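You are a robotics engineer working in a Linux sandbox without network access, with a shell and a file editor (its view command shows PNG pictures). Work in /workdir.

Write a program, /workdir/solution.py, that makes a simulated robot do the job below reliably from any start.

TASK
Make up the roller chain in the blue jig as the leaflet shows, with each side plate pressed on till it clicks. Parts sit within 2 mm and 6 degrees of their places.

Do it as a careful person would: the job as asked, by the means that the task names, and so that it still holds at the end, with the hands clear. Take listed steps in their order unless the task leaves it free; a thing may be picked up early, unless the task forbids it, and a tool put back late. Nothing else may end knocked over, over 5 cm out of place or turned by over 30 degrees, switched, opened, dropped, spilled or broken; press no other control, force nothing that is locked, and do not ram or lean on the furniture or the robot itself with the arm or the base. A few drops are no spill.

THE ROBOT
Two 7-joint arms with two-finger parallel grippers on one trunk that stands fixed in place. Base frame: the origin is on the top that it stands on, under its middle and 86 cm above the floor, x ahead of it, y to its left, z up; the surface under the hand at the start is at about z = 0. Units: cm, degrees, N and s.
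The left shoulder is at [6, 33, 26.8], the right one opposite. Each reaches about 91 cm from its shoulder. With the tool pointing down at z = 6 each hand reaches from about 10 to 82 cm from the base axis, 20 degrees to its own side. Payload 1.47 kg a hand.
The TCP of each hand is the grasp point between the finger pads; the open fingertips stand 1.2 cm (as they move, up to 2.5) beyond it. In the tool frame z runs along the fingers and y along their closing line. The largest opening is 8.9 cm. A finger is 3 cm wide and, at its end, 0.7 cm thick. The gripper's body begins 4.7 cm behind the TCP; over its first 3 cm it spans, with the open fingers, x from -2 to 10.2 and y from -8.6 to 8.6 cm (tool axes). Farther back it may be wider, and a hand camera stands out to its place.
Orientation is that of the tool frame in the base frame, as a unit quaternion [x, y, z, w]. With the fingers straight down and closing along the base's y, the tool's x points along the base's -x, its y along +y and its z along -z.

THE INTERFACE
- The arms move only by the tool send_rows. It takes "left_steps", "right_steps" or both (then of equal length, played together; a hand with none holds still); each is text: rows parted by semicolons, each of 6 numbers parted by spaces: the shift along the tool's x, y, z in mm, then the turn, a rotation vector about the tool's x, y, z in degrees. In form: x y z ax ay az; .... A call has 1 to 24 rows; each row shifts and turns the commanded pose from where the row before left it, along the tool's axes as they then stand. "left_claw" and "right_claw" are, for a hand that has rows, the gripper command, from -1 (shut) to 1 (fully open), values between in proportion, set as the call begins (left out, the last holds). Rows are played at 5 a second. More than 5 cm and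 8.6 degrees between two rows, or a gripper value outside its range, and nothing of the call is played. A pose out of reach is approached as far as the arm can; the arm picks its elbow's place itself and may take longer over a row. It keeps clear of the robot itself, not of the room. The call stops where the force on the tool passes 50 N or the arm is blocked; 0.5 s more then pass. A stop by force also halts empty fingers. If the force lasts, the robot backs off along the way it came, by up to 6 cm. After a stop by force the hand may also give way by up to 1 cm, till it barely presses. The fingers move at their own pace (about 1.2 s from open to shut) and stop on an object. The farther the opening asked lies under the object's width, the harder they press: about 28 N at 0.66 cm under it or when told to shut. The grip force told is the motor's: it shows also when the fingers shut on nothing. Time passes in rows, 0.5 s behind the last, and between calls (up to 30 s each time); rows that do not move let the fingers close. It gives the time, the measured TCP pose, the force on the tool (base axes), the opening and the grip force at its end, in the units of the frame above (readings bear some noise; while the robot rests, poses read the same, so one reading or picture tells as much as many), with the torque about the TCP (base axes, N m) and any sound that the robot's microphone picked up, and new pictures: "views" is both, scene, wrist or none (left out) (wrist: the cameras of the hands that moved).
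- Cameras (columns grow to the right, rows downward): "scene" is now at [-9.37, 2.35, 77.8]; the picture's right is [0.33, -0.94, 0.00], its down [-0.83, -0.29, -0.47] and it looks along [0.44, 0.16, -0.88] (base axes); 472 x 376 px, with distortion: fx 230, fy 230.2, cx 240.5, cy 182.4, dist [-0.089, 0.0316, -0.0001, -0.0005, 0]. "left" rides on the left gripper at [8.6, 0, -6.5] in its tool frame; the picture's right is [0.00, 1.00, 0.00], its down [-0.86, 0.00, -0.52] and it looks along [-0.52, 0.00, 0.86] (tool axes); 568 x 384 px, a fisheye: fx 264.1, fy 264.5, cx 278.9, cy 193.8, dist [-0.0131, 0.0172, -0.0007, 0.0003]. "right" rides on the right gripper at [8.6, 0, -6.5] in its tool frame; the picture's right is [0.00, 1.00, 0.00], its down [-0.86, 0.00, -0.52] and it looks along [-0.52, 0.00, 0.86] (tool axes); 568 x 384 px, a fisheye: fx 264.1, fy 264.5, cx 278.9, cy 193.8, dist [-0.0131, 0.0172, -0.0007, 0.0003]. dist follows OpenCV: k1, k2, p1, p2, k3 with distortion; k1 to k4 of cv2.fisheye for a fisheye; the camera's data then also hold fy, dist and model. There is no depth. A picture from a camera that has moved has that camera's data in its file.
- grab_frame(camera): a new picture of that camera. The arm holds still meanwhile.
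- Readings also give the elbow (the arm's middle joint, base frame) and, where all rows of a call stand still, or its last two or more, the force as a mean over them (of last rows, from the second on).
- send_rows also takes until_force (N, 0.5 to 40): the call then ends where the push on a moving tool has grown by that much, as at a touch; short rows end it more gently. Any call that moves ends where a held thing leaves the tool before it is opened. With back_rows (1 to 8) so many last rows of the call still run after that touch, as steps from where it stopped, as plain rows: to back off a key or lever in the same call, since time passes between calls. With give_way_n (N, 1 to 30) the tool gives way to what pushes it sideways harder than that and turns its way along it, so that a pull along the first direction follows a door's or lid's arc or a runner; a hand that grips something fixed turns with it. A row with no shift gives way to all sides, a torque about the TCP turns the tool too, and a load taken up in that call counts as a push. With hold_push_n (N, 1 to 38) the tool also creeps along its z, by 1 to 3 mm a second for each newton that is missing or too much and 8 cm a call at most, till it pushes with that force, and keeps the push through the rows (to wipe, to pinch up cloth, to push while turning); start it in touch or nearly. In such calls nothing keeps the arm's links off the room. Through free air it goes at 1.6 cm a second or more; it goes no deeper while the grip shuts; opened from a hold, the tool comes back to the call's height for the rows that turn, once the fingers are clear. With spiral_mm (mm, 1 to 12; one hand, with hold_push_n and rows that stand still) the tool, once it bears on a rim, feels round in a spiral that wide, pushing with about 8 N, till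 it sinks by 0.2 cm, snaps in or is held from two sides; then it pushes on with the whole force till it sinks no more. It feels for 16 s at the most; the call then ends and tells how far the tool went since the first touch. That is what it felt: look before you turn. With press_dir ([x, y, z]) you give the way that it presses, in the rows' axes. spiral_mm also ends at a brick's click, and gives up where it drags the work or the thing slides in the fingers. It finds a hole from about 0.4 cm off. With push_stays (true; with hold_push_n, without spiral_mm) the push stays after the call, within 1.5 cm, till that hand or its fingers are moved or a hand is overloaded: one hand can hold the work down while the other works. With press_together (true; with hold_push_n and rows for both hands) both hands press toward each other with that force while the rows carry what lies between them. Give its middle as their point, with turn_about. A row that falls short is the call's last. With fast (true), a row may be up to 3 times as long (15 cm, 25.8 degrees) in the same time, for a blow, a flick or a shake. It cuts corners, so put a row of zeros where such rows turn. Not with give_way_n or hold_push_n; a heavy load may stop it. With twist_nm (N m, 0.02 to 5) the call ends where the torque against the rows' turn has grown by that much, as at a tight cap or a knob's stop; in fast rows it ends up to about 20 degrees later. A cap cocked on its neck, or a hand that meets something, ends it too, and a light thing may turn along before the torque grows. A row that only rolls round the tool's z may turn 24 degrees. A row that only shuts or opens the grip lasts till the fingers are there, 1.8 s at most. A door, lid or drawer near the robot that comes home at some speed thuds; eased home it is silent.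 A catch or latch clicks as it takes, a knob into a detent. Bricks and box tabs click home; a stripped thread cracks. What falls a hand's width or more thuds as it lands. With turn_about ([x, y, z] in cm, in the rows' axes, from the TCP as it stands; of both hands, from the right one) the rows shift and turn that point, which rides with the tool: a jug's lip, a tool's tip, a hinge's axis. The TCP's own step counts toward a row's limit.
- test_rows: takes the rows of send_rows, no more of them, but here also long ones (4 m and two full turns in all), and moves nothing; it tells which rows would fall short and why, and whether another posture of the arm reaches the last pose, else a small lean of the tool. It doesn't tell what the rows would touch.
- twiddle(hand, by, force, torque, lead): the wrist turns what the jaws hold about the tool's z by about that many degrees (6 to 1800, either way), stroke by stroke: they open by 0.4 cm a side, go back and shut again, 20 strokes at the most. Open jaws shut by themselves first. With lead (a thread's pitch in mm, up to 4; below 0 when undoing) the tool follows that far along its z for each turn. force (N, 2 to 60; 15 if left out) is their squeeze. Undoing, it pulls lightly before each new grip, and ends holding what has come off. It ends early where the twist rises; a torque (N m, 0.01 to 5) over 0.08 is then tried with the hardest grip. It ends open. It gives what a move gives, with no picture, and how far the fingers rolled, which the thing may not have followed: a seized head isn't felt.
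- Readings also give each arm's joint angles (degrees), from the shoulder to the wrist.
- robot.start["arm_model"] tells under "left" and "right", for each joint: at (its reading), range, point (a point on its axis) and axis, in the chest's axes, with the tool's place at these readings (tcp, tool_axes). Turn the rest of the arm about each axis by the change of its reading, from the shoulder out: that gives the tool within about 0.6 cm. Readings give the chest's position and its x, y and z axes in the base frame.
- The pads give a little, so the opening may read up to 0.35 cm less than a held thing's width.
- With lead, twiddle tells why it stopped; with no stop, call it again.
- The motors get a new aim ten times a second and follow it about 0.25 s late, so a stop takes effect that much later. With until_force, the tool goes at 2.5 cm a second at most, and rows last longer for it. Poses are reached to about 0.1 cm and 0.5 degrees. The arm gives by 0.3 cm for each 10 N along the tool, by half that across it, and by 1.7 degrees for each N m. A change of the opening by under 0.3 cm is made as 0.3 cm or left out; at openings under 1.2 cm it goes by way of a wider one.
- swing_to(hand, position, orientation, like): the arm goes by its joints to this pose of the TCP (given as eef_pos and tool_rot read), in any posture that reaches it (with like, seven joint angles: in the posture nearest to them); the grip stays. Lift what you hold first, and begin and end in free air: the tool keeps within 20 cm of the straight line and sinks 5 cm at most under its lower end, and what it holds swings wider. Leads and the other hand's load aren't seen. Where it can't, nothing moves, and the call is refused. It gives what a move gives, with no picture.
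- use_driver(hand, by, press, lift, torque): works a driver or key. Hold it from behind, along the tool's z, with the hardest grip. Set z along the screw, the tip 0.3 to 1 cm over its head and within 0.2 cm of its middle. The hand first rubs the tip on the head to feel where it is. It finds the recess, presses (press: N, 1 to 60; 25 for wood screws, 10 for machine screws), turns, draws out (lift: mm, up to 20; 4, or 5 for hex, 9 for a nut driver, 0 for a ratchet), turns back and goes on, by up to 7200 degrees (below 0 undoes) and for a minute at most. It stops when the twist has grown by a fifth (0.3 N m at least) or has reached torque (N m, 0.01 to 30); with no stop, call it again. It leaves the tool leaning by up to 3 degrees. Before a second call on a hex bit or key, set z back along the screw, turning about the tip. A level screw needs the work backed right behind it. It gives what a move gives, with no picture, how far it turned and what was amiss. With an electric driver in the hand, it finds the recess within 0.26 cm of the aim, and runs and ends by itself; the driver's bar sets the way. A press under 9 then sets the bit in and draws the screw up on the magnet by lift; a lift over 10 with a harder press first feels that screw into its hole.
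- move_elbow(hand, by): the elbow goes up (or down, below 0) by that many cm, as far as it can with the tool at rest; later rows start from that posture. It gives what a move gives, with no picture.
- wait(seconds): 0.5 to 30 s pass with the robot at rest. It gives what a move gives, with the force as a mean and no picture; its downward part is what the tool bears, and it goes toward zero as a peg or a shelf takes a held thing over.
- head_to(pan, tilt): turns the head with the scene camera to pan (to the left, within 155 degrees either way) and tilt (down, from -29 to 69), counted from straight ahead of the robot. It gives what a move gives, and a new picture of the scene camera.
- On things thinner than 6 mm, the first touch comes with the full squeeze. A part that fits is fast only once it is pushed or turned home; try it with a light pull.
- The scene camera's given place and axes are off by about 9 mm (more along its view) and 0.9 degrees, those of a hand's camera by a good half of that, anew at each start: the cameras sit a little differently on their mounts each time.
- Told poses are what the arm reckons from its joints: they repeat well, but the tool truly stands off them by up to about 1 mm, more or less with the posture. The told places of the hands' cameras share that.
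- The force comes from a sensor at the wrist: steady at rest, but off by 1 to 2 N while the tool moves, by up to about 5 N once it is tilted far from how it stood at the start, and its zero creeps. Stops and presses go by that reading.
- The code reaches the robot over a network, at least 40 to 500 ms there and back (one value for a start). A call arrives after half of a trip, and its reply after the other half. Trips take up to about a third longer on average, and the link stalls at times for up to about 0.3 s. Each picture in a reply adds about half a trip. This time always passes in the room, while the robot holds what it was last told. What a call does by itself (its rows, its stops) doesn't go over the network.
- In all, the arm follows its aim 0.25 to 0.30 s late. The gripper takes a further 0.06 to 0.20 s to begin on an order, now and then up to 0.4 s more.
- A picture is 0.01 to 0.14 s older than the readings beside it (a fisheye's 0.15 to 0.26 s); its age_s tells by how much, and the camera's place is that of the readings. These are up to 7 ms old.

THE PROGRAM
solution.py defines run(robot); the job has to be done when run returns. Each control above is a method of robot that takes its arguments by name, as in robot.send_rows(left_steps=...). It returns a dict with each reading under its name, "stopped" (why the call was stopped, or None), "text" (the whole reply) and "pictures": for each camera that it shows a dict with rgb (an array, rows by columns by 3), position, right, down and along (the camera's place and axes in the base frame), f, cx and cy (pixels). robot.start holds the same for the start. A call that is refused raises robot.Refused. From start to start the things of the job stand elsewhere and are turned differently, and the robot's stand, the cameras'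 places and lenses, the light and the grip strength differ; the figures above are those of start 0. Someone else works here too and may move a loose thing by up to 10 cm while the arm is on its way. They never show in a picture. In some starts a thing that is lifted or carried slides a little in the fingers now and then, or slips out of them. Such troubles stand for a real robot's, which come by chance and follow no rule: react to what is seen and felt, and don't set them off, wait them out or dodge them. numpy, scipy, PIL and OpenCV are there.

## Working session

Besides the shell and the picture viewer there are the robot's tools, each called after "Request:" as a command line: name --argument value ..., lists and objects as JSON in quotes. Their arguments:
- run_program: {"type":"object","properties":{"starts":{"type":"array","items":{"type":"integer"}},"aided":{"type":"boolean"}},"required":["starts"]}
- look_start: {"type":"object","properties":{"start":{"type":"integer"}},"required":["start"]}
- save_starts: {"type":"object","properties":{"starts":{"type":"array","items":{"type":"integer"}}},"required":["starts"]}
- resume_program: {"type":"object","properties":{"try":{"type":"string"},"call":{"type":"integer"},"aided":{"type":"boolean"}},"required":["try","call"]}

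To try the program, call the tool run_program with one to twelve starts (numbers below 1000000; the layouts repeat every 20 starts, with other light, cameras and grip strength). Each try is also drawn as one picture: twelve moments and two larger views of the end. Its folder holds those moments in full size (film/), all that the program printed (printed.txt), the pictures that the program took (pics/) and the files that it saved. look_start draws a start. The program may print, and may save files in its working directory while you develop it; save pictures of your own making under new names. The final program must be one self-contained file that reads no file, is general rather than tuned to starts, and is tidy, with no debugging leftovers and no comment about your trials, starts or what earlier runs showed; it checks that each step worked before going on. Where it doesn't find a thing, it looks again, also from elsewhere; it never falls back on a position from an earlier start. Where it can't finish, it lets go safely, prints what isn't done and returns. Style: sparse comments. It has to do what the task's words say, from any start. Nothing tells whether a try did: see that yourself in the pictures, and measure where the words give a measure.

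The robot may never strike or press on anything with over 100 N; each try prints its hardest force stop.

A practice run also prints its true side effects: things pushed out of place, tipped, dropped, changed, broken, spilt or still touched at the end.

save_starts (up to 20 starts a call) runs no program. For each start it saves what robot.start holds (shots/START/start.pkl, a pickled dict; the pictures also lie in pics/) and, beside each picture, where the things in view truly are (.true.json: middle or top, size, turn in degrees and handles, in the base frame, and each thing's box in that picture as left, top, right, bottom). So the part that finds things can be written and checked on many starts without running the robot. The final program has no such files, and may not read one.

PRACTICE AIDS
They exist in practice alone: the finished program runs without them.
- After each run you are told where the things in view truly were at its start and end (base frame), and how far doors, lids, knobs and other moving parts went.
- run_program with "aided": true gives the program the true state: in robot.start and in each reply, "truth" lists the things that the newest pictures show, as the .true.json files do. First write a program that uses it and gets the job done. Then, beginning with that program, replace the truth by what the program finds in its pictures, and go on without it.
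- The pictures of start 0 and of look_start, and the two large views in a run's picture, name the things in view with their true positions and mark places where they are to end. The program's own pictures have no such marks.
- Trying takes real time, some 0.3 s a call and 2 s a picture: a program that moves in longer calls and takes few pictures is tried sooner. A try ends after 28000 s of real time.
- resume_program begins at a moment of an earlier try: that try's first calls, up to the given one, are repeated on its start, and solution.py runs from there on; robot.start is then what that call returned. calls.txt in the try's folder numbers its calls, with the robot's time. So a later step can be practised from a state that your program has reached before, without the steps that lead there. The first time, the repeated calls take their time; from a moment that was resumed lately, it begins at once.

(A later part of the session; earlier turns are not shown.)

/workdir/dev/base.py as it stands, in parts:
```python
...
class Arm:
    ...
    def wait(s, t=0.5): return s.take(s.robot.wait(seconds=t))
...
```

```bash
cd /workdir && cat dev/p4_job.py
```

```text
# ---------------------------------------------------------------- the job

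STEPS = ([(PIN_LINK, k * PITCH) for k in (-2, 0, 2)] + [(ROLLER_LINK, k * PITCH) for k in (-3, -1, 1, 3)]
         + [(SIDE_PLATE, k * PITCH) for k in (-2, 0, 2)])
PIN_TOP = PIN_LENGTH - THICK
SEAT = {PIN_LINK: -THICK, ROLLER_LINK: 0.0, SIDE_PLATE: ROLLER_HEIGHT}
ENTRY = {PIN_LINK: THICK, ROLLER_LINK: PIN_TOP, SIDE_PLATE: PIN_TOP - ROLLER_HEIGHT}
FINGERTIPS_AT = {PIN_LINK: 0.8, ROLLER_LINK: 0.12, SIDE_PLATE: -0.2}
CARRY = PIN_TOP + 2.3
NUDGES = [((0, 0), (0, 0), (-1, 0)), ((0, 0), (1, 0), (0, -1), (0, 1))]
LOOKOUTS = [(0, 2, 13), (5, 7, 15), (-5, -2, 12)]


class Job:
    def __init__(self, robot):
        self.robot = robot
        self.arms = self.left, self.right = Arm(robot, 'left'), Arm(robot, 'right')
        self.arm = None
        self.jig = pose(UP * 5)
        self.loose = []
        self.placed = {}
        self.clicked = {}
        self.clicks_before = 0
        self.unsure = True
        self.fruitless = 0
        self.fumbles = 0
        self.turnings = 0

    @property
    def home(self):
        return min(self.arms, key=lambda arm: arm.radius(self.jig[:3, 3]))

    @property
    def board(self):
        return Board(self.jig)

    @property
    def clear(self):
        """The TCP height at which empty fingers pass over everything that stands on the board."""
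        return self.jig[2, 3] + PIN_TOP + 3.5

    @property
    def clicks(self):
        return self.left.clicks + self.right.clicks

    def other(self, arm):
        return self.left if arm is self.right else self.right

    def open_steps(self, shape=None):
        return [step for step in STEPS if step not in self.placed and shape in (None, step[0])]

    def things(self, but=None):
        return [(JIG, self.jig)] + [(step[0], self.jig @ T) for step, T in self.placed.items() if step != but]

    def known(self):
        return self.things() + [(part.shape, part.T) for part in self.loose]

    def clutter(self):
        return np.concatenate([self.board.fixtures()] + [apply(T, shape.points) for shape, T in self.known()])

    def obstacles(self):
        return np.r_[self.clutter(), self.board.surroundings()]

    def slot(self, shape, x):
        return self.jig @ shift(x, 0, SEAT[shape])

    def over_jig(self, x, y, z, yaw):
        return tool_at(apply(self.jig, np.array([x, y, z])), heading(self.jig) + yaw)

    def lengthwise(self, *points):
        """0 or 180: the hand's heading along the jig that twists the wrist least at these points."""
        points = points or [self.jig[:3, 3]]
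        return min((0, 180), key=lambda yaw: max(abs(self.arm.twist(p, heading(self.jig) + yaw)) for p in points))

    def facing(self, T, yaw):
        """The same pose of a part, its x turned towards yaw unless that twists the wrist too far."""
        def cost(T):
            return abs(wrap(heading(T) - yaw)) + 1000 * (abs(self.arm.twist(T[:3, 3], heading(T))) > 140)
        return min((T, T @ turn('z', 180)), key=cost)

    def ease(self, arm, *points):
        """How well this arm suits a move between the points; above all it has to reach the first."""
        margins = [min(arm.margin(p), 3.0) for p in points]
        ready = arm is self.arm and arm.calibrated
        return min(margins) + 100 * min(margins[0] - 0.7, 0) + 0.3 * ready + 0.2 * (arm is self.home)

    def can_go(self, tool, clear):
        """Whether the arm reaches the pose without leaning its wrist out towards the wall behind the board."""
        wrist = apply(inv(self.jig) @ tool, -32 * UP)
        return wrist[1] > Board.LOW[1] + 2 and self.arm.reaches(tool, clear)

    # ------------------------------------------------------------ getting ready

    def park(self, arm):
        spot = arm.shoulder + [24, 22 if arm is self.left else 0, 26]
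        yaw = heading(arm.T) if abs(arm.twist(spot, heading(arm.T))) < 120 else arm.azimuth(spot)
        arm.travel(tool_at(spot, yaw), self.clear + 5)
        if arm is self.left:
            # Its shoulder housing juts out to one side and would be in the right hand's way.
            arm.turn_shoulder(15.0)

    def use(self, arm):
        if arm is not self.arm:
            self.park(self.other(arm))
            self.arm = arm
        if not (arm.calibrated or self.calibrate(0) or self.calibrate(3)):
            raise Trouble('the jig could not be measured')

    def lookouts(self):
        yield [View(picture) for picture in self.robot.start['pictures'].values()]
        for arm in self.arms:
            self.park(arm)
        for pan in (0, 40, -40):
            yield [View(self.robot.head_to(pan=pan, tilt=55)['pictures']['scene'])]
        for arm in self.arms:
            for y in (-18, 10):
                arm.travel(tool_at(arm.shoulder + [26, y, 26], 0), 26)
                yield [arm.look()]

    def locate_jig(self):
        for views in self.lookouts():
            found = [f for view in views for f in find_jig(view, 4.0)]
            if not found:
                continue
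            votes = [sum(0.5 - m for m, U in found if norm((U - T)[:3, 3]) < 5) - misfit for misfit, T in found]
            self.jig = found[int(np.argmax(votes))][1]
            try:
                return self.use(self.home)
            except Trouble:
                self.arm = None
        raise Trouble('the jig was not found')

    def calibrate(self, back):
        """Find how the hand's camera sits on its mount, from views of the jig all round."""
        arm, yaw, others = self.arm, self.lengthwise(), self.things()[1:]
        arm.mount = np.eye(4)
        arm.travel(arm.within_reach(self.over_jig(0, 0, 17, yaw) @ shift(-2 - back)), self.clear + 5, opening=WIDE)
        views = [arm.look()]
        found = [T for _, T in find_jig(views[0], self.jig[2, 3]) if norm((T - self.jig)[:3, 3]) < 12]
        fits = [fit(views, JIG, T, [2, 2, 2, 1, 1, 3], others, reaches=(r, r, 5, 3, 2, 1.5))
                for r in (6, 12) for T in found + [self.jig]]
        jig = max(fits, key=lambda T: views[0].agreement(JIG, T, others))
        if views[0].agreement(JIG, jig, others) < 0.55:
            return False
        jig = level(jig[:3, 3], heading(jig))
        middle = arm.within_reach(tool_at(jig[:3, 3] + 8 * UP, heading(jig) + yaw), 9)
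        twist = arm.twist(middle[:3, 3], heading(middle))
        near, far = sorted((-180, -90, 90, 180), key=lambda angle: abs(twist + angle))[:2]
        moves = [shift(-4, 0, 1.5), shift(4, 0, 1.5), turn('y', -18), turn('y', 22)]
        moves += [turn('z', -angle) for angle in (np.sign(near) * 15, np.sign(near) * 45, near, far)]
        for move in moves:
            arm.travel(middle @ move, self.clear)
            views.append(arm.look())
            jig = fit(views, JIG, jig, [1, 1, 1, 0, 0, 2], others, reaches=(12, 8, 5, 3, 2), calibrate=True)
            arm.mount = views[0].mount
        jig = fit(views, JIG, jig, [1, 1, 1, 0, 0, 2], others, reaches=(2, 1.5, 1.5), calibrate=True)
        log('CALIBRATED', jig, views[0].mount, [v.agreement(JIG, jig, others) for v in views])  #D
        arm.mount, arm.calibrated = views[0].mount, min(v.agreement(JIG, jig, others) for v in views) > 0.55
        if arm.calibrated:
            self.jig = jig
        return arm.calibrated

    # ------------------------------------------------------------ keeping track of the parts

    def survey(self):
        """Note the parts that stand ready on the board; returns the pictures."""
        arm, yaw, others = self.arm, self.lengthwise(), self.things()[1:]
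        ahead, y, z = LOOKOUTS[self.fruitless % len(LOOKOUTS)]
        self.loose, views = [], []
        for x in sorted((-21, 0, 21), key=lambda x: x * np.sign(self.jig[1, 3] - arm.T[1, 3])):
            arm.travel(arm.within_reach(self.over_jig(x + ahead, y, z, yaw)), self.clear + 3, opening=WIDE)
            views.append(arm.look())
        jig = fit(views, JIG, self.jig, [1, 1, 0, 0, 0, 1], others, reaches=(10, 7, 4, 2, 1.5))
        self.jig = max((self.jig, jig), key=lambda T: sum(view.agreement(JIG, T, others) for view in views))
        for view in views:
            for shapes in ([PIN_LINK, ROLLER_LINK], [SIDE_PLATE]):
                for part in find_parts(view, self.board, shapes):
                    same = [p for p in self.loose if norm((p.middle - part.middle)[:2]) < 2]
                    if all(p.score < part.score for p in same):
                        self.loose = [p for p in self.loose if p not in same] + [part]
        log('SURVEY', *['%s(%.1f %.1f %d %.2f)' % (p.shape.name[0], *apply(inv(self.jig), p.middle)[:2], heading(p.T), p.score) for p in self.loose])  #D
        return views

    def strays(self, views, shape):
        """Where something of the shape's colour is not accounted for, the likeliest places first."""
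        board = self.board
        # Steel hardly shows against the jig's pockets, so the jig is always worth a closer look.
        found = [(0.5, apply(self.jig, np.array([x, 0, 1.0]))) for x in (-5, 5)]
        for view in views:
            for area, place, _ in patches(view, board.unexplained(view, shape.colour, self.known()), board.z + 1):
                z = board.z + 2.5 if board.over_jig(place) else board.z + 1 if board.holds(place) else 1.0
                place = view.on_plane(view.project(place), z)[0]
                if min(arm.radius(place) for arm in self.arms) > 13:
                    found.append((min(area, 8, 200 / area) * (1 if board.holds(place) else 0.05), place))
        places = []
        while found:
            votes = [sum(w for w, q in found if norm((q - p)[:2]) < 2.5) + weight for weight, p in found]
            places.append(found[int(np.argmax(votes))][1])
            found = [f for f in found if norm((f[1] - places[-1])[:2]) > 3]
        log('strays', *[apply(inv(self.jig), p) for p in places[:5]])  #D
        return places

    def lacks(self, shape):
        return sum(part.shape is shape for part in self.loose) < len(self.open_steps(shape))

    def gather(self, shape):
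        """Look the board over, and fetch back a part of this shape that is not standing ready."""
        self.use(self.home)
        views = self.survey()
        for step in self.open_steps(shape):
            seat = shift(step[1], 0, SEAT[shape])
            if self.lacks(shape): log('ADOPT?', step[1])  #D
            if self.lacks(shape) and self.confirm(step, seat):
                # From one side alone, a part on the rim of its seat can look seated.
                self.confirm(step, seat, 180)
        if self.lacks(shape):
            if any(self.rescue(shape, place) for place in self.strays(views, shape)[:4]):
                return
            self.fruitless += 1
            if self.fruitless % len(LOOKOUTS):
                return
        self.unsure = False
        for (kind, x), seat in list(self.placed.items()):
            pinned = any(SEAT[other] > SEAT[kind] and abs(at - x) < 1.5 * PITCH for other, at in self.placed)
            if not (pinned or kind is SIDE_PLATE or self.confirm((kind, x), seat)):
                log('STRUCK OFF', kind.name, x)  #D
                self.unsure = True

    def confirm(self, step, seat, yaw=0):
        """Count the step as done if, and only if, its part is seen at seat (in the jig's frame)."""
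        self.placed.pop(step, None)
        arm, shape, others = self.arm, step[0], self.things()
        expected = self.facing(self.jig @ seat, heading(arm.T) + yaw)
        above = tool_at([*expected[:2, 3], self.clear + 1.5], heading(expected)) @ shift(-1.5)
        arm.travel(arm.within_reach(above, 0.5), self.clear + 1.5, opening=6)
        view = arm.look()
        T = fit([view], shape, expected, [0.1, 0.1, 0.1, 0, 0, 2], others, reaches=(4, 2, 1.5))
        share = view.share(self.board.coloured(view, shape.colour), shape, T)
        log('placed', shape.name[0], inv(expected) @ T, view.agreement(shape, T, others), 'share', share)  #D
        if view.agreement(shape, T, others) > 0.55 and share > 0.4 and norm((T - expected)[:3, 3]) < 0.3:
            self.placed[step] = seat
        return step in self.placed

    def views_round(self, place):
        arm, obstacles = self.arm, self.obstacles()
        spot = arm.within_reach(pose([*place[:2], self.clear + 2.5]), 3)[:3, 3]
        tools = [tool_at(spot, arm.azimuth(spot) + twist) for twist in range(-120, 121, 30)]
        tools = [T for T in tools if clearance(T, WIDE, WIDE, obstacles) > 0.5 and arm.reaches(T, T[2, 3])]
        if arm.twist(arm.T[:3, 3], heading(arm.T)) > 0:
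            tools.reverse()
        views = []
        for T in tools if len(tools) < 3 else (tools[0], tools[len(tools) // 2], tools[-1]):
            arm.travel(T, T[2, 3], opening=WIDE)
            views.append(arm.look())
        return views

    def rescue(self, shape, place):
        """Move a part that cannot be taken as it lies onto the bare board; returns whether there was one."""
        self.unsure = True
        self.use(max(self.arms, key=lambda arm: self.ease(arm, place)))
        arm, views = self.arm, self.views_round(place)
        log_case(shape, place, self.known())  #D
        part = views and find_askew(views, self.board, shape, place, self.known())
        if not part:
            return False
        ways = [way for way in best_pinches(arm, part, self.obstacles()) if self.can_go(way[0], self.clear + 2.5)]
        if ways:
            way = ways[self.fumbles % len(ways)]
            log('pinch', len(ways), *['%s %.2f' % kv for kv in _notes[way[0].tobytes()].items()])  #D
            self.fumbles += 1
            self.pinch(part, *way)
        return bool(ways)

    def pinch(self, part, tool, opening, width):
        arm, back, plate = self.arm, tool @ shift(z=-5), part.shape is SIDE_PLATE
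        if not arm.travel(back, self.clear + 2.5, opening=opening):
            return
        unladen = arm.weigh()
        if arm.close_on(tool, plate and clearance(raised(tool, -0.35), opening, opening, self.obstacles()) < 0.05):
            log('pinched', arm.opening, arm.T[:3, 3] - tool[:3, 3])  #D
            load, gripped = Load(part.shape, arm.T, part.T), arm.opening > max(0.2, width - 2.5)
            if gripped and plate:
                gripped = abs(arm.opening - ROLLER_LINK.width) > 0.25 and arm.comes_freely(unladen)
            if gripped:
                arm.load, self.fumbles = load, 0
                arm.rise(1.0, step=0.4)
                return self.set_down()
            arm.open(opening)
        arm.move(back, step=1.5)

    def free_places(self, load, hand):
        """Poses that put hand's origin on the bare board, the roomiest and handiest first."""
        local = grid(span(-26, 26, 2), span(-8, 12, 2), -JIG_HEIGHT)
        spots = apply(self.jig, local)
        room = np.minimum(cKDTree(self.clutter()[:, :2]).query(spots[:, :2])[0], 3.6)
        reach = np.minimum(np.minimum(self.arm.margin(spots), self.home.margin(spots) + 1), 5)
        cost = 0.01 * norm(spots - self.arm.T[:3, 3], axis=1) - 3 * room - 0.5 * reach + 0.3 * (local[:, 1] < -5)
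< truncated lines 300-335 >
...-------------------------------------------- making up the chain

    def grasp(self, part):
        tips = max(part.T[2, 3] + FINGERTIPS_AT[part.shape], min(part.T[2, 3], self.board.z) + 0.06)
        return tool_at([*part.T[:2, 3], tips + fingertip(part.shape.width)], heading(part.T))

    def locate(self, part, top):
        """Fix the part's pose from the view above it and a nearer one; returns whether it stands level."""
        shape, arm = part.shape, self.arm
        arm.move(raised(self.grasp(part), 4.4), raised(self.grasp(part), 3.4), step=2.5)
        views, ray, fits = [top, arm.look()], part.middle - top.camera[:3, 3], []
        for rise in (0, STAND_HEIGHT) if shape is SIDE_PLATE else (0,):
            T = pose(ray * (self.board.z + rise - part.T[2, 3]) / ray[2]) @ part.T
            fits.append(settle(views, shape, T, (0.3, 0.3, 0.15, 0, 0, 3), reaches=(3, 2, 1.5, 1.5)))
        part.T = max(fits, key=lambda T: sum(view.agreement(shape, T) for view in views))
        lean = tilt(settle(views, shape, part.T, (0.3, 0.3, 0.15, 5, 5, 3), reaches=(2, 1.5, 1.5)))
        log('part', shape.name[0], inv(self.jig) @ part.T, [v.agreement(shape, part.T) for v in views], 'lean', lean)  #D
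        return min(view.agreement(shape, part.T) for view in views) > 0.55 and lean < 6

    def grab(self, part, obstacles):
        arm, shape, goal = self.arm, part.shape, self.grasp(part)
        for opening in shape.width + np.array([1.5, 0.9]):
            if clearance(raised(goal, 0.1), opening, shape.width, obstacles) > 0.1:
                break
        else:
            log('NO ROOM')  #D
            return False
        if opening < arm.opening - 0.3:
            arm.open(opening)
        if arm.move(raised(goal, 0.8), step=0.4, until_force=5):
            if arm.close_on(goal, shape is SIDE_PLATE and part.T[2, 3] < self.board.z + STAND_HEIGHT / 2):
                if abs(arm.opening - shape.width) < 0.25:
                    view = arm.look()
                    centred = level([*view.tool[:2, 3], 0], heading(view.tool))
                    along = apply(inv(centred), part.T[:3, 3])
                    T = settle([view], shape, centred @ shift(along[0], 0, along[2]), (0.05, 0.1, 0, 0, 0, 0.4),
                               reaches=(4, 2, 1.5, 1.5))
                    arm.load = Load(shape, view.tool, T, view)
                    return True
                arm.open(opening)
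        log('GRAB FAILED', arm.T[:3, 3] - goal[:3, 3], arm.opening)  #D
        arm.rise(4)
        return False

    def pick(self, shape, x):
        """Take the handiest part of this shape; returns whether it is now in the fingers."""
        slot = self.slot(shape, x)[:3, 3]
        arm, part = max(((arm, part) for arm in self.arms for part in self.loose if part.shape is shape),
                        key=lambda c: self.ease(c[0], c[1].middle, slot) - 0.002 * norm(c[1].middle - slot))
        self.use(arm)
        self.loose.remove(part)
        part.T = self.facing(part.T, heading(self.jig) + self.lengthwise(slot, part.middle))
        above, opening, obstacles = raised(self.grasp(part), 5.0) @ shift(-5), shape.width + 1.5, self.obstacles()
        if min(clearance(T, opening, opening, obstacles) for T in (above, raised(self.grasp(part), 3.4))) > 0.2:
            arm.travel(above, self.clear, opening=opening)
            top = arm.look()
            near = np.zeros(top.blueness.shape, np.uint8)
            cv2.circle(near, tuple(int(v) for v in top.project(part.middle)), 90, 1, -1)
            seen = [p for p in find_parts(top, self.board, [shape], near > 0) if norm(p.middle - part.middle) < 2]
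            if seen:
                part = Part(shape, self.facing(seen[0].T, heading(arm.T)))
                if self.locate(part, top) and self.grab(part, obstacles):
                    return True
            elif top.share(self.board.coloured(top, shape.colour), shape, part.T) < 0.3:
                log('gone')  #D
                self.unsure = True
                return False
        log('AWKWARD')  #D
        self.rescue(shape, part.middle)
        return False

    def aim(self, shape, x, views):
        """Where the part is to sit, from the jig and the pins as pictured; None if the jig is not where it was."""
        others = self.things()[1:]
        jig = fit(views, JIG, self.jig, [0.3, 0.3, 0.3, 0.2, 0.2, 0.5], others, reaches=(7, 4, 2, 1.5, 1.5))
        log('jig', inv(self.jig) @ jig, [v.agreement(JIG, jig, others) for v in views])  #D
        if max(view.agreement(JIG, jig, others) for view in views) < 0.35:
            self.arm.calibrated, self.unsure = False, True
            return None
        self.jig, tips = jig, []
        for end in ENDS:
            tip = np.array([x + end, 0, 0])
            for step in self.placed:
                if step[0] is PIN_LINK and shape is not PIN_LINK and abs(step[1] - tip[0]) < PITCH:
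                    T = fit(views[:1], PIN_LINK, jig @ self.placed[step], [0.04, 0.04, 0, 0, 0, 1],
                            self.things(step), reaches=(3, 2, 1.5))
                    tip = apply(inv(jig) @ T, np.array([tip[0] - step[1], 0, 0]))
            tips.append(tip * [1, 1, 0])
        run = tips[1] - tips[0]
        return jig @ level((tips[0] + tips[1]) / 2 + SEAT[shape] * UP, np.degrees(np.arctan2(run[1], run[0])))

    def insert(self, seat, nudges):
        """Feel the held part into its seat; returns whether it went in."""
        arm, load = self.arm, self.arm.load
        entry = ENTRY[load.shape]
        nudge, home, force = (0.06, 0.16, 4) if load.shape is PIN_LINK else (0.1, 0.5, 8)
        for dx, dy in nudges:
            goal = load.tool_for(seat @ shift(nudge * dx - 0.03, nudge * dy))
            if not all(arm.move(raised(goal, entry + gap), step=1.0, pause=1) for gap in (0.65, 0.45, 0.3, 0.15)):
                return False
            arm.descend(entry + 0.45, force, step=0.08)
            short = arm.T[2, 3] - goal[2, 3]
            log('INSERT', load.shape.name[0], dx, dy, apply(inv(goal), arm.T[:3, 3]), arm.force)  #D
            if home < short < (0.45 if load.shape is PIN_LINK else entry - 0.4):
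                arm.send([STILL] * 2, hold_push_n=force + 2, spiral_mm=2)
                short = arm.T[2, 3] - goal[2, 3]
                log('SPIRAL', apply(inv(goal), arm.T[:3, 3]), arm.force)  #D
            # A link that is well onto its pins is let go: drawn back, it could take a pin link along.
            if short < max(home, entry - 0.6):
                return True
            arm.rise(entry + 0.8 - short, step=0.5)
        return False

    def place(self, shape, x):
        arm, load = self.arm, self.arm.load
        self.clicks_before = self.clicks
        arm.rise(1.0, step=0.5)
        for nudges in NUDGES if arm.margin(self.slot(shape, x)[:3, 3]) > 0.3 else ():
            high = raised(load.tool_for(self.facing(self.slot(shape, x), heading(arm.T))), CARRY - SEAT[shape])
            arm.travel(high @ shift(-5), high[2, 3], step=2.5)
            views = [arm.look()]
            if load.slid(views[0]):
                log('SLID')  #D
                break
            arm.move(high, raised(high, -1.4), step=2.5)
            views.append(arm.look())
            seat = None if load.slid(views[1]) else self.aim(shape, x, views)
            if seat is None:
                log('SLID or no aim')  #D
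                break
            if self.insert(self.facing(seat, heading(arm.T)), nudges):
                arm.open(shape.width + 1.2)
                arm.rise(self.clear - arm.T[2, 3])
                if not self.confirm((shape, x), inv(self.jig) @ seat):
                    log('NOT SEATED')  #D
                    self.unsure = True
                return
            log('MISSED')  #D
            self.unsure = True
        self.set_down()

    def press(self, x):
        """Press a side plate home with the shut fingertips, between its two pins; returns whether it clicked."""
        seat = self.placed[SIDE_PLATE, x]
        top = apply(self.jig @ seat, UP * (THICK + fingertip(0)))
        self.use(max(self.arms, key=lambda arm: min(arm.margin(top), 0.3) + 0.1 * (arm is self.arm)))
        arm = self.arm
        yaw = min((heading(self.jig) + t for t in (-90, 90)), key=lambda yaw: abs(arm.twist(top, yaw)))
        for across in (0, -0.3, 0.3):
            goal = tool_at(top, yaw) @ shift(across)
            arm.travel(raised(goal, 1.5), self.clear, opening=0)
            if all(arm.move(raised(goal, gap), step=1.0) for gap in (1.0, 0.8, 0.6)):
                arm.descend(1.0, 4)
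                log('touch', arm.T[:3, 3] - goal[:3, 3])  #D
                pushed = np.zeros(6)
                while norm(pushed) < 5 and arm.force[2] < (12 if self.clicks > self.clicks_before else 40):
                    # The arm gives sideways under load, so each step also yields to the side force.
                    row = np.r_[arm.T[:3, :3].T @ np.r_[arm.force[:2] * 0.018, -0.12], 0, 0, 0]
                    pushed += row
                    if arm.send([row]):
                        break
                log('PRESS', arm.T[:3, 3] - goal[:3, 3], arm.force, self.clicks > self.clicks_before, pushed[:3])  #D
                self.placed[SIDE_PLATE, x] = raised(seat, arm.T[2, 3] - goal[2, 3])
                arm.send([-pushed / 4] * 4)
            arm.move(raised(goal, 3), step=1.5)
            if self.clicks > self.clicks_before:
                return True
        return False

    def take_off(self, x):
        """Draw a side plate off its pins, if it comes freely; returns whether it is now in the fingers."""
        arm, width = self.arm, SIDE_PLATE.width
        T, gap = self.facing(self.jig @ self.placed[SIDE_PLATE, x], heading(arm.T)), 0.06
        for _ in range(4):
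            goal = tool_at(T[:3, 3] + UP * (gap + fingertip(width)), heading(T))
            arm.travel(raised(goal, 1.5), self.clear, opening=width + 1.2)
            unladen = arm.weigh()
            if arm.close_on(goal, False) and abs(arm.opening - width) < 0.15:
                load = Load(SIDE_PLATE, arm.T, T)
                if arm.comes_freely(unladen) and arm.opening > width - 0.2:
                    log('TAKE OFF', arm.opening, arm.T[:3, 3] - goal[:3, 3])  #D
                    del self.placed[SIDE_PLATE, x]
                    arm.load = load
                    arm.rise(1.0, step=0.25)
                    return True
            log('NOT TAKEN OFF', arm.opening, arm.T[:3, 3] - goal[:3, 3])  #D
            # Too low, the fingers catch the roller links; too high, they ride off the plate.
            gap += 0.06 if arm.opening > width - 0.2 else -0.08
            arm.open(width + 1.2)
        arm.rise(3)
        return False

    def hand_over(self):
        """Pass the held plate to the other hand, which meets it head on and so has it the other way up."""
        giver, taker, length = self.arm, self.other(self.arm), PITCH + SIDE_PLATE.width
        spot = (giver.rest + taker.rest)[:3, 3] / 2
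        way = np.sign(taker.shoulder[1] - giver.shoulder[1])
        giver.travel(giver.rest, self.clear + 5)
        giver.turn_shoulder(0.0)
        try:
            taker.travel(taker.rest, self.clear + 5, opening=length + 2.4)
            giver.move(tool_at(spot, 90 * way) @ turn('y', 90) @ turn('z', 45 * way))
            T = giver.T @ giver.load.held
            behind = T @ shift(z=THICK + 0.3 - fingertip(length))
            goal = max((behind @ turn('z', angle) for angle in (-90, 90)), key=lambda T: T[0, 0])
            if taker.move(goal @ shift(z=-4)) and taker.close_on(goal, False) and taker.opening > length - 0.4:
                log('HANDED', taker.opening, inv(goal) @ taker.T, taker.force, giver.joints, taker.joints)  #D
                taker.look()  #D
                giver.open(length)
                self.arm, taker.load = taker, Load(SIDE_PLATE, taker.T, T)
            else:
                log('NOT HANDED', taker.opening, inv(goal) @ taker.T, taker.force, giver.joints, taker.joints)  #D
                taker.open(length + 2.4)
        finally:
            idle = self.other(self.arm)
            idle.move(idle.aim @ shift(z=-4), idle.rest)
            self.park(idle)
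            self.arm.move(self.arm.rest)

    def fasten(self, x):
        """Press a side plate home. One that will not click may be upside down, so it is turned over."""
        clicked = self.press(x)
        self.clicks_before = self.clicks
        if clicked or self.turnings >= 4 or not self.take_off(x):
            self.clicked[x] = clicked
            return
        self.turnings += 1
        self.unsure = True
        self.hand_over()
        self.set_down()

    def advance(self):
        """Do the next thing that the job needs."""
        for shape, x in self.placed:
            if shape is SIDE_PLATE and x not in self.clicked:
                return self.fasten(x)
        shape, x = self.open_steps()[0]
        if self.unsure or not any(part.shape is shape for part in self.loose):
            self.gather(shape)
        elif self.pick(shape, x):
            sabotage(self, shape, x)  #D
            self.place(shape, x)

    def work(self):
        for arm in self.arms:
            arm.unwind()
        self.locate_jig()
        most, idle = 0, 0
        while self.open_steps() or len(self.clicked) < 3:
            try:
                self.advance()
            except Dropped:
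                log('DROPPED')  #D
                self.unsure = True
            most, idle = (len(self.placed), 0) if len(self.placed) > most else (most, idle + 1)
            if idle > 16:
                raise Trouble('no %s could be brought to its place' % self.open_steps()[0][0].name)
        for step, seat in list(self.placed.items()):
            if step[0] is SIDE_PLATE and not self.confirm(step, seat):
                self.confirm(step, seat, 180)

    def withdraw(self):
        arm = self.arm
        if arm is None:
            return
        try:
            if arm.load:
                self.set_down()
        except (Trouble, self.robot.Refused):
            if arm.load:
                arm.descend(arm.T[2, 3] - self.board.z, 3)
                arm.open(arm.opening + 1.5)
        arm.rise(max(0.0, self.clear - arm.T[2, 3]))
        arm.move(raised(arm.aim, max(0.0, self.clear + 8 - arm.T[2, 3])), opening=WIDE)
        arm.look()  #D

    def undone(self):
        missing = ['%s at %+.1f cm along the jig is not in place' % (shape.name, x) for shape, x in self.open_steps()]
        return missing + ['side plate at %+.1f cm did not click' % x for shape, x in self.placed
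                          if shape is SIDE_PLATE and not self.clicked.get(x)]


def run(robot):
    job = Job(robot)
    try:
        job.work()
    except (Trouble, robot.Refused) as trouble:
        print('Stopped:', trouble)
    job.withdraw()
    for line in job.undone():
        print('Not done:', line)
```

```bash
cd /workdir && sed -n 295,340p dev/p4_job.py; cat dev/p3_arm.py
```

```text
        local = grid(span(-26, 26, 2), span(-8, 12, 2), -JIG_HEIGHT)
        spots = apply(self.jig, local)
        room = np.minimum(cKDTree(self.clutter()[:, :2]).query(spots[:, :2])[0], 3.6)
        reach = np.minimum(np.minimum(self.arm.margin(spots), self.home.margin(spots) + 1), 5)
        cost = 0.01 * norm(spots - self.arm.T[:3, 3], axis=1) - 3 * room - 0.5 * reach + 0.3 * (local[:, 1] < -5)
        if load.tilt_at(0) > TIPPING:
            # Near an end of the board and leaning outwards, there is room to try again.
            up = (FINGERS_DOWN @ load.held)[:3, 2]
            yaws = 180 * (local[:, 0] < 0) - np.degrees(np.arctan2(up[1], up[0]))
            cost += 0.03 * abs(local[:, 1] - 2) - 0.08 * abs(local[:, 0])
        else:
            yaws = np.full(len(spots), -heading(hand @ load.held))
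        options = [(c + extra, level(spot, heading(self.jig) + yaw + more)) for c, spot, yaw in zip(cost, spots, yaws)
                   for more, extra in ((0, 0), (180, 1.0 * (load.tilt_at(0) > TIPPING)), (90, 2), (-90, 2))]
        return [T for _, T in sorted(options, key=lambda option: option[0] + 0.001 * abs(
            wrap(heading(option[1]) - heading(self.arm.T))))]

    def set_down(self):
        """Put the held part on the bare board, as nearly upright as the hand can."""
        arm, load, obstacles = self.arm, self.arm.load, self.obstacles()
        pitch = load.righting_pitch()
        hand = FINGERS_DOWN @ turn('y', pitch)
        lowest = apply(hand, np.r_[apply(load.held, load.shape.points), grid((-1.5, 1.5), 0, fingertip(arm.opening))])
        middle = apply(hand @ load.held, load.shape.middle)
        hand = shift(-middle[0], -middle[1], -lowest[:, 2].min()) @ hand
        clear, opening = self.jig[2, 3] + CARRY + hand[2, 3], min(arm.opening + 1.5, WIDE)
        for T in self.free_places(load, hand)[:400]:
            goal = T @ hand
            # Steeply pitched fingers have to point away from the shoulder, or the wrist flips over.
            if (abs(arm.twist(goal[:3, 3], heading(goal))) < (70 if pitch > 20 else 135)
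                    and clearance(raised(goal, 0.4), opening, arm.opening, obstacles) > 0.3
                    and self.can_go(goal, clear) and arm.travel(raised(goal, 2.2), clear, step=2.5)):
                arm.descend(2.6, 3)
                log('SET DOWN', inv(self.jig) @ T, 'pitch', pitch, 'short', arm.T[2, 3] - goal[2, 3])  #D
                arm.open(opening)
                arm.move(arm.aim @ shift(z=-4), step=1.5)
                self.loose.append(Part(load.shape, level(T[:3, 3], heading(goal @ load.held))))
                return
        raise Trouble('there is no room to set a %s down' % load.shape.name)

    # ------------------------------------------------------------ making up the chain

    def grasp(self, part):
        tips = max(part.T[2, 3] + FINGERTIPS_AT[part.shape], min(part.T[2, 3], self.board.z) + 0.06)
        return tool_at([*part.T[:2, 3], tips + fingertip(part.shape.width)], heading(part.T))



# ---------------------------------------------------------------- arms

class Trouble(Exception):
    pass


class Dropped(Trouble):
    pass


FINGERS_DOWN = turn('x', 180)
STILL = np.zeros(6)
WIDE = 8.9
TIPPING = 40
HAND_BOXES = np.array([((-2, 0, -7.7), (10.2, 6, -4.7)), ((-4.5, 0, -24), (4.5, 6, -7.7)),
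                       ((4.5, 0, -16), (11, 6, -7.7)), ((-12, 0, -36), (9, 9, -24))])


def raised(T, height):
    return shift(z=height) @ T


def tool_at(p, yaw):
    """Fingers down, the camera's side towards yaw."""
    return level(p, yaw) @ FINGERS_DOWN


def clearance(tool, opening, width, points):
    """How far the hand keeps from the points as it closes from opening to width; below 0 it hits them."""
    boxes = np.r_[finger_boxes(opening), HAND_BOXES]
    boxes[0, 0, 1], boxes[0, 1, 2], boxes[3, 1, 1] = width / 2 - 0.1, fingertip(width) - 0.15, opening / 2 + 4.2
    local = apply(inv(tool), points)
    local[:, 1] = abs(local[:, 1])
    local = local[local[:, 1] < 13]
    return min(np.maximum(low - local, local - high).max(1).min(initial=1.0) for low, high in boxes)


class Arm:
    def __init__(self, robot, side):
        self.robot, self.side = robot, side
        self.mount = np.eye(4)
        self.calibrated = False
        self.load = None
        self.clicks = 0
        self.read(robot.start, fresh=True)
        self.camera = inv(self.T) @ camera_pose(robot.start['pictures'][side])
        model = robot.start['arm_model'][side]
        self.shoulder = np.array(model['point'][0]) * [1, 1, 0]
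        self.handedness = np.sign(model['axis'][0][2])
        self.rest = tool_at(self.shoulder + [24, 0, 28], 0)

    def read(self, reply, fresh=False):
        self.reply = reply
        self.T = pose(reply[self.side + '_eef_pos'], Rot.from_quat(reply[self.side + '_tool_rot']))
        self.opening = reply[self.side + '_grip_width']
        self.force = np.array(reply[self.side + '_contact_force'])
        self.joints = reply[self.side + '_joint angles']
        self.clicks += any(word in str(reply.get('heard')) for word in ('snap', 'click'))
        if fresh:
            self.aim, self.readings = self.T, 1

    def check_load(self):
        if self.load and (self.opening < 0.15 or 'left the tool' in str(self.reply.get('stopped'))):
            self.load = None
            raise Dropped('a part slipped out of the fingers')

    def azimuth(self, p):
        return np.degrees(np.arctan2(p[1] - self.shoulder[1], p[0] - self.shoulder[0]))

    def twist(self, p, yaw):
        """About how far the last joint stands from its middle with the hand at p, heading yaw."""
        return wrap(yaw - self.azimuth(p))

    def radius(self, p):
        return norm((p - self.shoulder)[..., :2], axis=-1)

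    def margin(self, p):
        """How far p lies inside the ring that the hand reaches with its fingers down."""
        return np.minimum(self.radius(p) - 17.0, 72.0 - self.radius(p))

    def within_reach(self, T, margin=7.0):
        out = (T[:3, 3] - self.shoulder) * [1, 1, 0]
        return pose(unit(out) * np.clip(norm(out), 17.0 + margin, 72.0 - margin) - out) @ T

    def steps(self, rows):
        return {self.side + '_steps': '; '.join(' '.join('%.3f' % v for v in np.r_[r[:3] * 10, r[3:]]) for r in rows)}

    def send(self, rows, opening=None, **options):
        """Play the rows; returns why they were stopped, if they were."""
        if opening is not None:
            options[self.side + '_claw'] = float(np.clip(2 * opening / WIDE - 1, -1, 1))
        before, stopped = self.aim, None
        while rows and not stopped:
            self.read(self.robot.send_rows(**self.steps(rows[:24]), **options))
            log_reply(self)  #D
            for row in rows[:24]:
                self.aim = self.aim @ from_vector(row)
            rows, stopped = rows[24:], self.reply['stopped']
        # The joints stick a little, so the commanded pose is reckoned from several readings.
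        off = to_vector(inv(self.aim) @ self.T)
        astray = norm(off[:3]) > 0.2 or norm(off[3:]) > 1
        if stopped or norm(self.force) < 3 or norm(off[:3]) > 0.2 + 0.04 * norm(self.force):
            fresh = stopped or astray or norm((self.aim - before)[:3, 3]) > 6
            self.readings = 1 if fresh else min(self.readings + 1, 4)
            self.aim = self.aim @ from_vector(off / self.readings)
        self.check_load()
        return stopped

    def rows_through(self, goals, step, swing=8):
        rows, here = [], self.aim
        for goal in goals:
            travel, spin = goal[:3, 3] - here[:3, 3], to_vector(inv(here) @ goal)[3:]
            count = int(max(1, np.ceil(norm(travel) / step), np.ceil(norm(spin) / swing)))
            last = here
            for share in np.arange(1, count + 1) / count:
                T = pose(travel * share) @ here @ from_vector(np.r_[0, 0, 0, spin * share])
                rows.append(to_vector(inv(last) @ T))
                last = T
            here = goal
        return rows

    def move(self, *goals, step=3.5, pause=0, **options):
        """Go through the poses in straight lines; returns whether the last was reached."""
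        stopped = self.send(self.rows_through(goals, step) + [STILL] * pause, **options)
        off = to_vector(inv(goals[-1]) @ self.T)
        return not stopped and norm(off[:3]) < 0.5 and norm(off[3:]) < 2

    def route(self, goal, clear):
        """Up to the height clear, across, and down to the goal, never twisting past the wrist's stop."""
        height = max(clear, min(self.T[2, 3], goal[2, 3]))
        start, end = (raised(T, max(0.0, height - T[2, 3])) for T in (self.aim, goal))
        way = [start] if height > self.aim[2, 3] + 0.05 else []
        twists = [self.twist(T[:3, 3], heading(T)) for T in (start, end)]
        if norm((end - start)[:2, 3]) > 10 or abs(twists[1] - twists[0]) > 90:
            middle = self.within_reach(pose((start + end)[:3, 3] / 2), min(7.0, self.margin(end[:3, 3]) + 3))[:3, 3]
            way.append(tool_at(middle, self.azimuth(middle) + np.mean(twists)))
        if height > goal[2, 3] + 0.05:
            way.append(end)
        return way + [goal]

    def reaches(self, goal, clear):
        rows = self.rows_through(self.route(goal, clear), step=20, swing=40)
        return 'every row is in reach' in self.robot.test_rows(**self.steps(rows))['text']

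    def travel(self, goal, clear, **options):
        if self.T[2, 3] > clear - 0.5 and abs(self.joints[2]) > 30 and self.margin(self.T[:3, 3]) > 3:
            self.read(self.robot.move_elbow(hand=self.side, by=25), fresh=True)
        if self.move(*self.route(goal, clear), **options):
            return True
        return self.unwind() and self.move(*self.route(goal, clear), **options)

    def swing(self, T, like):
        """Go to the pose by the joints, in the posture nearest to like; returns whether the arm went."""
        try:
            reply = self.robot.swing_to(hand=self.side, position=T[:3, 3].tolist(), like=[float(q) for q in like],
                                        orientation=Rot.from_matrix(T[:3, :3]).as_quat().tolist())
        except self.robot.Refused:
            log('SWING REFUSED', like, self.joints)  #D
            return False
        self.read(reply, fresh=True)
        log('SHOULDER', like, self.joints)  #D
        return True

    def turn_shoulder(self, angle):
        """With the hand at rest, bring the first joint to this angle by turning the third against it."""
        like = list(self.joints)
        like[0], like[2] = angle, like[2] + like[0] - angle
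        self.swing(self.T, like)

    def plain_posture(self, T):
        """Rough joint angles for T with the elbow up and the forearm not rolled."""
        first, last = self.azimuth(T[:3, 3]), -self.twist(T[:3, 3], heading(T))
        return np.array([self.handedness * first, -40, 0, 140, 0, 90, self.handedness * last])

    def unwind(self):
        """Swing the arm to rest if it is wound far out of the plain posture; returns whether it did."""
        if abs(self.joints - self.plain_posture(self.T))[[2, 4, 5, 6]].max() < 90:
            return False
        log('UNWIND', self.T, self.joints)  #D
        self.rise(max(0.0, self.rest[2, 3] - self.T[2, 3]))
        return self.T[2, 3] > self.rest[2, 3] - 8 and self.swing(self.rest, self.plain_posture(self.rest))

    def descend(self, depth, force, step=0.125):
        """Feel straight down; returns whether something was touched."""
        count = int(np.clip(np.ceil(depth / step), 1, 24))
        row = np.r_[self.T[:3, :3].T @ (-UP * depth / count), 0, 0, 0]
        return bool(self.send([row] * count, until_force=force))

    def rise(self, height, step=1.5):
        self.move(raised(self.aim, height), step=step)

    def close_on(self, goal, low):
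        """Ease the fingers round a part, if it lies low till they touch the ground, and shut them."""
        self.move(goal, step=0.25, until_force=5)
        if norm((self.T - goal)[:3, 3]) > 0.3:
            return False
        if low:
            self.descend(0.35, 2.5, step=0.05)
        self.send([STILL], opening=0)
        return True

    def weigh(self):
        self.read(self.robot.wait(seconds=0.5))
        return -self.force[2]

    def comes_freely(self, unladen):
        """Lift a gripped plate a little; if more than its own weight hangs on it, put it back."""
        self.rise(0.5, step=0.1)
        weight = self.weigh() - unladen
        log('WEIGHT', weight, self.opening)  #D
        if weight > 1.2:
            self.descend(0.5, 3)
        return weight <= 1.2

    def open(self, opening):
        self.load = None
        self.send([STILL], opening=opening)

    def look(self):
        self.read(self.robot.wait(seconds=0.5))
        self.check_load()
        picture = self.robot.grab_frame(camera=self.side)['pictures'][self.side]
        view = View(picture, self.mount, camera_pose(picture) @ inv(self.camera), self.opening)
        log_view(self, view)  #D
        return view


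class Load:
    """A part in the fingers: its pose in the tool's frame and, given a view, how it looked when taken."""

    def __init__(self, shape, tool, T, view=None):
        self.shape, self.held = shape, inv(tool) @ T
        if view is not None:
            self.agreement, self.seen = view.agreement(shape, T), self.measure(view)

    def measure(self, view):
        T = view.tool @ self.held
        return inv(T) @ settle([view], self.shape, T, (0.3, 0.03, 0.3, 0, 5, 0.3), reaches=(4, 3, 2, 1.5))

    def slid(self, view):
        T = view.tool @ self.held
        points, _, normals = view.contour(self.shape, T)
        now, then = (view.project(apply(T @ offset, points)) for offset in (self.measure(view), self.seen))
        pixels = np.sqrt(np.mean(((now - then) * normals).sum(1) ** 2))
        log('held', self.shape.name[0], self.agreement, view.agreement(self.shape, T), 'px', pixels)  #D
        return pixels > 0.6 or view.agreement(self.shape, T) < 0.7 * self.agreement

    def tool_for(self, T):
        """The upright tool pose that puts the part at T."""
        yaw = heading(T @ inv(self.held))
        return tool_at(T[:3, 3] - apply(tool_at((0, 0, 0), yaw), self.held[:3, 3]), yaw)

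    def tilt_at(self, pitch):
        angle = tilt(FINGERS_DOWN @ turn('y', pitch) @ self.held)
        return angle if self.shape is PIN_LINK else min(angle, 180 - angle)

    def righting_pitch(self):
        """How far to pitch the hand so that the part, let go, comes to stand upright; 0 if it cannot."""
        pitch = min(range(-15, 56, 5), key=lambda pitch: max(self.tilt_at(pitch), 20) + 0.1 * abs(pitch))
        return pitch if self.tilt_at(pitch) < TIPPING else 0


def pinches(part, frame, obstacles):
    """Ways to take the part with the tool turned like frame: merit, tool pose, opening and width gripped."""
    load = Load(part.shape, frame, part.T)
    askew = max(load.tilt_at(load.righting_pitch()), 25)
    x, y, z = local = apply(load.held, part.shape.points).T
    for along, tip in grid(span(-1.8, 1.8, 0.6), z.max() - np.arange(-0.24, 2.1, 0.15)):
        padded = (abs(x - along) < 1.4) & (z < tip - 0.03)
        if padded.sum() < 8:
            continue
        low, high = y[padded].min(), y[padded].max()
        ends = np.array([local[:, padded & (abs(y - side) < 0.08)].mean(1) for side in (low, high)])
        bite = min((tip - ends[:, 2]).min(), (1.5 - abs(ends[:, 0] - along)).min(), 0.6)
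        skew = np.degrees(np.arctan2(norm((ends[1] - ends[0])[::2]), high - low))
        lever = abs(ends[:, 0].mean())
        opening = 2 * abs(y[z < tip + 0.1] - (low + high) / 2).max() + 1.0
        tool = frame @ shift(along, (low + high) / 2, tip - fingertip(high - low))
        room = min(clearance(tool, opening, high - low, obstacles), 0.25)
        merit = (10 * room + 3 * bite - 10 * max(0.2 - bite, 0) - 0.05 * max(skew, 10) - 0.1 * (abs(along) + lever)
                 - 0.13 * min(askew, TIPPING) - 0.01 * (180 - tilt(frame)))
        _notes[tool.tobytes()] = dict(merit=merit, yaw=heading(frame), pitch=tilt(frame) - 180, along=along, room=room, bite=bite, skew=skew, askew=askew, w=high - low)  #D
        if room > -0.05 and bite > 0.05:
            yield merit, tool, opening, high - low


def best_pinches(arm, part, obstacles):
    """The best way to take a part, however it lies, for each attitude of the hand; the best of all first."""
    obstacles = obstacles[norm(obstacles - part.middle, axis=1) < 40]
    found = []
    for yaw, pitch in grid(heading(part.T) + np.arange(4) * 90, (12, 0, -12, -24)):
        if abs(arm.twist(part.middle, yaw)) < 170:
            ways = pinches(part, tool_at(part.middle, yaw) @ turn('y', pitch), obstacles)
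            found += sorted(ways, key=lambda way: -way[0])[:1]
    return [way[1:] for way in sorted(found, key=lambda way: -way[0])]
```

```bash
cd /workdir && cat dev/p0_debug.py; cat dev/f.sh; ls runs/029_start73; grep -n "59[0-9]\.\|60[0-9]\." runs/029_start73/calls.txt | cut -c1-330 | head -30; grep -n -B6 -A8 NOTE runs/029_start73/printed.txt | cut -c1-400 | head -80
```

```text
import json as _json, sys as _sys, time as _time  #D
_log = open('log.txt', 'w'); _views = open('views.jsonl', 'w'); _count = [0, 0]  #D
def _fmt(a):  #D
    if isinstance(a, np.ndarray) and a.shape == (4, 4): a = to_vector(a)  #D
    if isinstance(a, (np.ndarray, list, tuple)): return '[' + ' '.join(_fmt(b) for b in a) + ']'  #D
    return '%.2f' % a if isinstance(a, (float, np.floating)) else str(a)  #D
def log(*a): print(*[_fmt(b) for b in a], file=_log, flush=True)  #D
def log_reply(arm):  #D
    r = arm.reply; _count[1] = r['t']  #D
    extra = [l for l in r['text'].split('\n') if not l.startswith(('t:', 'left_', 'right_', 'chest', 'head pan', 'left joints', 'right joints')) and 'changed by as much' not in l]  #D
    if extra: log('  NOTE t=%.1f' % r['t'], _sys._getframe(2).f_code.co_name, arm.T[:3, 3], ' | '.join(extra)[:200])  #D
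def log_view(arm, view):  #D
    log('  view', _count[0], 't=%.1f' % arm.reply['t'], _sys._getframe(2).f_code.co_name, arm.side, 'w', arm.opening, 'q', *[int(q) for q in arm.joints]); _count[0] += 1  #D
    print(_json.dumps(dict(tool=view.tool.tolist(), opening=view.opening, mount=view.mount.tolist(), by=_sys._getframe(2).f_code.co_name)), file=_views, flush=True)  #D
_notes = {}  #D
def log_case(shape, place, known):  #D
    with open('cases.jsonl', 'a') as f: print(_json.dumps(dict(end=_count[0], shape=shape.name, place=list(place), known=[(s.name, T.tolist()) for s, T in known])), file=f)  #D
SABOTAGE = FLIP = ()  #D
_rng = []  #D
def sabotage(job, shape, x):  #D
    if not SABOTAGE: return  #D
    if not _rng: _rng.extend([np.random.default_rng(int(job.robot.start['pictures']['left']['rgb'].sum())), set()])  #D
    rng, done = _rng; arm = job.arm; k = STEPS.index((shape, x))  #D
    if k in done or k not in SABOTAGE: return  #D
    if k in FLIP:  #D
        done.add(k); arm.rise(1.0); job.unsure = True; log('SABOTAGE flip'); job.hand_over(); job.set_down(); raise Dropped('test')  #D
    done.add(k); kind = rng.choice(KINDS[shape.name[0]]); load = arm.load  #D
    here = apply(inv(job.jig), arm.T[:3, 3]); pitch = roll = 0; yaw = rng.uniform(-25, 25); h = 3.8  #D
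    if kind == 'stand': p = here[:2] + [rng.uniform(-1.5, 1.5), rng.choice([-1, 1]) * rng.uniform(.6, 1.4)]; h = 2  #D
    if kind == 'jig': p = [x + rng.uniform(-3, 3), rng.uniform(-2, 2)]  #D
    if kind == 'seat': p = [x + rng.uniform(-.5, .5), rng.uniform(-.3, .3)]; yaw = rng.uniform(-3, 3); h = 3.3  #D
    if kind == 'edge': p = [x + rng.uniform(-3, 3), rng.choice([-1, 1]) * rng.uniform(2.7, 4.8)]  #D
    if kind == 'topple': p = [np.sign(here[0]) * 15.5, rng.uniform(-4, 8)]; roll = rng.choice([-1, 1]) * 55; h = 7  #D
    if kind == 'other':  #D
        o = [q for q in job.loose if q.shape is not SIDE_PLATE] or job.loose or [Part(shape, job.jig)]; p = apply(inv(job.jig), o[rng.integers(len(o))].middle)[:2] + rng.uniform(-1.8, 1.8, 2)  #D
    T = job.facing(job.jig @ level([*p, h], yaw), heading(arm.T)); arm.rise(1.0)  #D
    goal = load.tool_for(T); arm.travel(goal, job.jig[2, 3] + 7.5)  #D
    if roll: arm.move(goal @ turn('x', roll))  #D
    arm.open(WIDE); log('SABOTAGE', shape.name, kind, p, yaw); arm.move(raised(goal, 3))  #D
    raise Dropped('test')  #D
KINDS = dict(p=['jig', 'edge', 'topple', 'other'], r=['jig', 'jig', 'edge', 'topple', 'other'], s=['stand', 'stand', 'jig', 'edge'])  #D
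# f.sh RUN [exclude] : condensed log
grep -v -E "^(held|pin |jig|touch|INSERT|SPIRAL|SURVEY|votes|CALIB|SHOULDER${2:+|$2})|went since|heard: snap" /workdir/runs/$1/log.txt | sed -E 's/(\| )?stops so far: [0-9]+(, the hardest at [0-9]+ N)?//; s/; the commanded pose is now the measured one//; s/(\| )?hardest press of base, trunk or arm so far: [0-9]+ N//' | grep -v -E "NOTE t=[0-9.]+ [a-z_]+ \[[^]]*\] *$" | awk '/^  view/{v=$2; next}{print "v" v, $0}' | sed -E 's/ -?0\.[0-9]+ -?0\.[0-9]+ -?(89|90)\.[0-9]+\] tilt/] tilt/; s/ T \[.*//; s/(scores \[[0-9.]+).*/\1/; s/(strays (\[[^]]*\] ?){1,2}).*/\1/' | cut -c1-150 | head -70
calls.txt
cases.jsonl
film
film.png
log.txt
pics
printed.txt
solution.py
views.jsonl
319:319 590.8 s wait
320:320 591.2 s grab_frame
321:321 593.8 s send_rows
322:322 595.6 s send_rows
323:323 597.2 s send_rows
324:324 598.8 s wait
325:325 599.3 s grab_frame
326:326 600.8 s send_rows
327:327 604.7 s send_rows
328:328 606.1 s swing_to
329:329 607.9 s send_rows
913:913 1590.9 s send_rows
914:914 1592.1 s send_rows
915:915 1593.3 s send_rows
916:916 1594.5 s send_rows
917:917 1595.7 s send_rows
918:918 1596.9 s send_rows
919:919 1598.1 s send_rows
920:920 1599.2 s send_rows
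921:921 1600.4 s send_rows
922:922 1601.6 s send_rows
923:923 1602.8 s send_rows
924:924 1604.0 s send_rows
925:925 1605.2 s send_rows
926:926 1607.0 s send_rows
927:927 1608.4 s send_rows
```

```bash
cd /workdir && grep -n -E "t=(5[6-9][0-9]|6[0-2][0-9])\." -A1 runs/029_start73/log.txt | cut -c1-330 | head -70; grep -n "stops so far" runs/029_start73/log.txt | head -3 | cut -c1-300; cat runs/029_start73/printed.txt | cut -c1-400 | head -20
```

```text
121:  view 62 t=563.6 place left w 2.40 q 32 -37 -25 167 -20 48 -64
122-held r 0.75 0.76 px 0.07
--
125:  view 63 t=582.1 confirm left w 6.05 q 30 -39 -26 165 -21 52 -66
126-placed r [-0.02 -0.01 -0.06 0.00 -0.00 0.25] 0.80 share 0.94
127:  view 64 t=586.7 pick left w 3.52 q 49 -50 -4 176 -4 53 -41
128:  view 65 t=590.8 locate left w 3.52 q 54 -32 0 169 0 42 -35
129-part s [-8.47 10.52 -0.75 -0.02 0.05 -179.87] [0.95 0.84] lean 0.16
130:  view 66 t=598.8 grab left w 2.00 q 54 -24 0 171 -1 32 -34
131:  NOTE t=600.8 move [21.05 12.49 7.39] stops so far: 1, the hardest at 50 N
132-SABOTAGE flip
133:  NOTE t=604.7 move [30.12 33.04 27.93] stops so far: 1, the hardest at 50 N
134-SHOULDER [0.00 -49.30 3.60 147.10 -6.80 81.90 7.70] [3.20 -48.60 -2.40 147.30 -1.60 81.30 1.60]
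135:  NOTE t=607.9 move [29.99 -33.05 28.02] stops so far: 1, the hardest at 50 N
136:  NOTE t=611.5 move [30.20 -0.00 28.00] stops so far: 1, the hardest at 50 N
137:  NOTE t=615.1 move [30.15 -8.16 27.86] stops so far: 1, the hardest at 50 N
138:  NOTE t=619.4 move [30.02 -4.06 27.92] stops so far: 1, the hardest at 50 N
139:  NOTE t=621.7 close_on [30.07 -4.11 27.95] stops so far: 1, the hardest at 50 N
140-HANDED 4.51 [-0.06 -0.03 0.05 0.10 0.17 0.02] [4.40 -1.70 1.20] [89.80 -46.80 -60.70 161.30 98.20 37.00 -107.30] [11.90 -26.50 0.80 166.70 100.20 81.60 -5.70]
141:  view 67 t=623.2 hand_over right w 4.51 q 11 -26 0 166 100 81 -5
142:  NOTE t=625.7 open [30.14 0.04 27.98] stops so far: 1, the hardest at 50 N
143:  NOTE t=629.7 move [29.95 33.01 28.05] stops so far: 1, the hardest at 50 N
144-  NOTE t=632.3 move [30.13 55.04 26.01] stops so far: 1, the hardest at 50 N
131:  NOTE t=600.8 move [21.05 12.49 7.39] stops so far: 1, the hardest at 50 N
133:  NOTE t=604.7 move [30.12 33.04 27.93] stops so far: 1, the hardest at 50 N
135:  NOTE t=607.9 move [29.99 -33.05 28.02] stops so far: 1, the hardest at 50 N
```

```bash
cd /workdir && cat > solution.py <<'EOF'
def show(tag, r):
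    print(tag, r['t'], r['left_eef_pos'], r['left_contact_force'], r['left_moment'], r['left_grip_width'], r['left_joint angles'], r.get('stopped'))
    print('   ', [l for l in r['text'].split('\n') if not l.startswith(('t:', 'left_', 'right_', 'chest', 'head pan'))], r['right_eef_pos'], r['right_contact_force'])
def run(robot):
    show('start', robot.start)
    show('shut', robot.send_rows(left_steps='0 0 0 0 0 0', left_claw=-1))
    show('wait', robot.wait(seconds=0.5))
    r = robot.grab_frame(camera='left')
    print(r['text'][:600])
    import time; time.sleep(0.8)
    show('rise', robot.send_rows(left_steps='0 0 -10 0 0 0', views='both'))
    show('wait', robot.wait(seconds=0.5))
EOF
```

```text
(no output)
```

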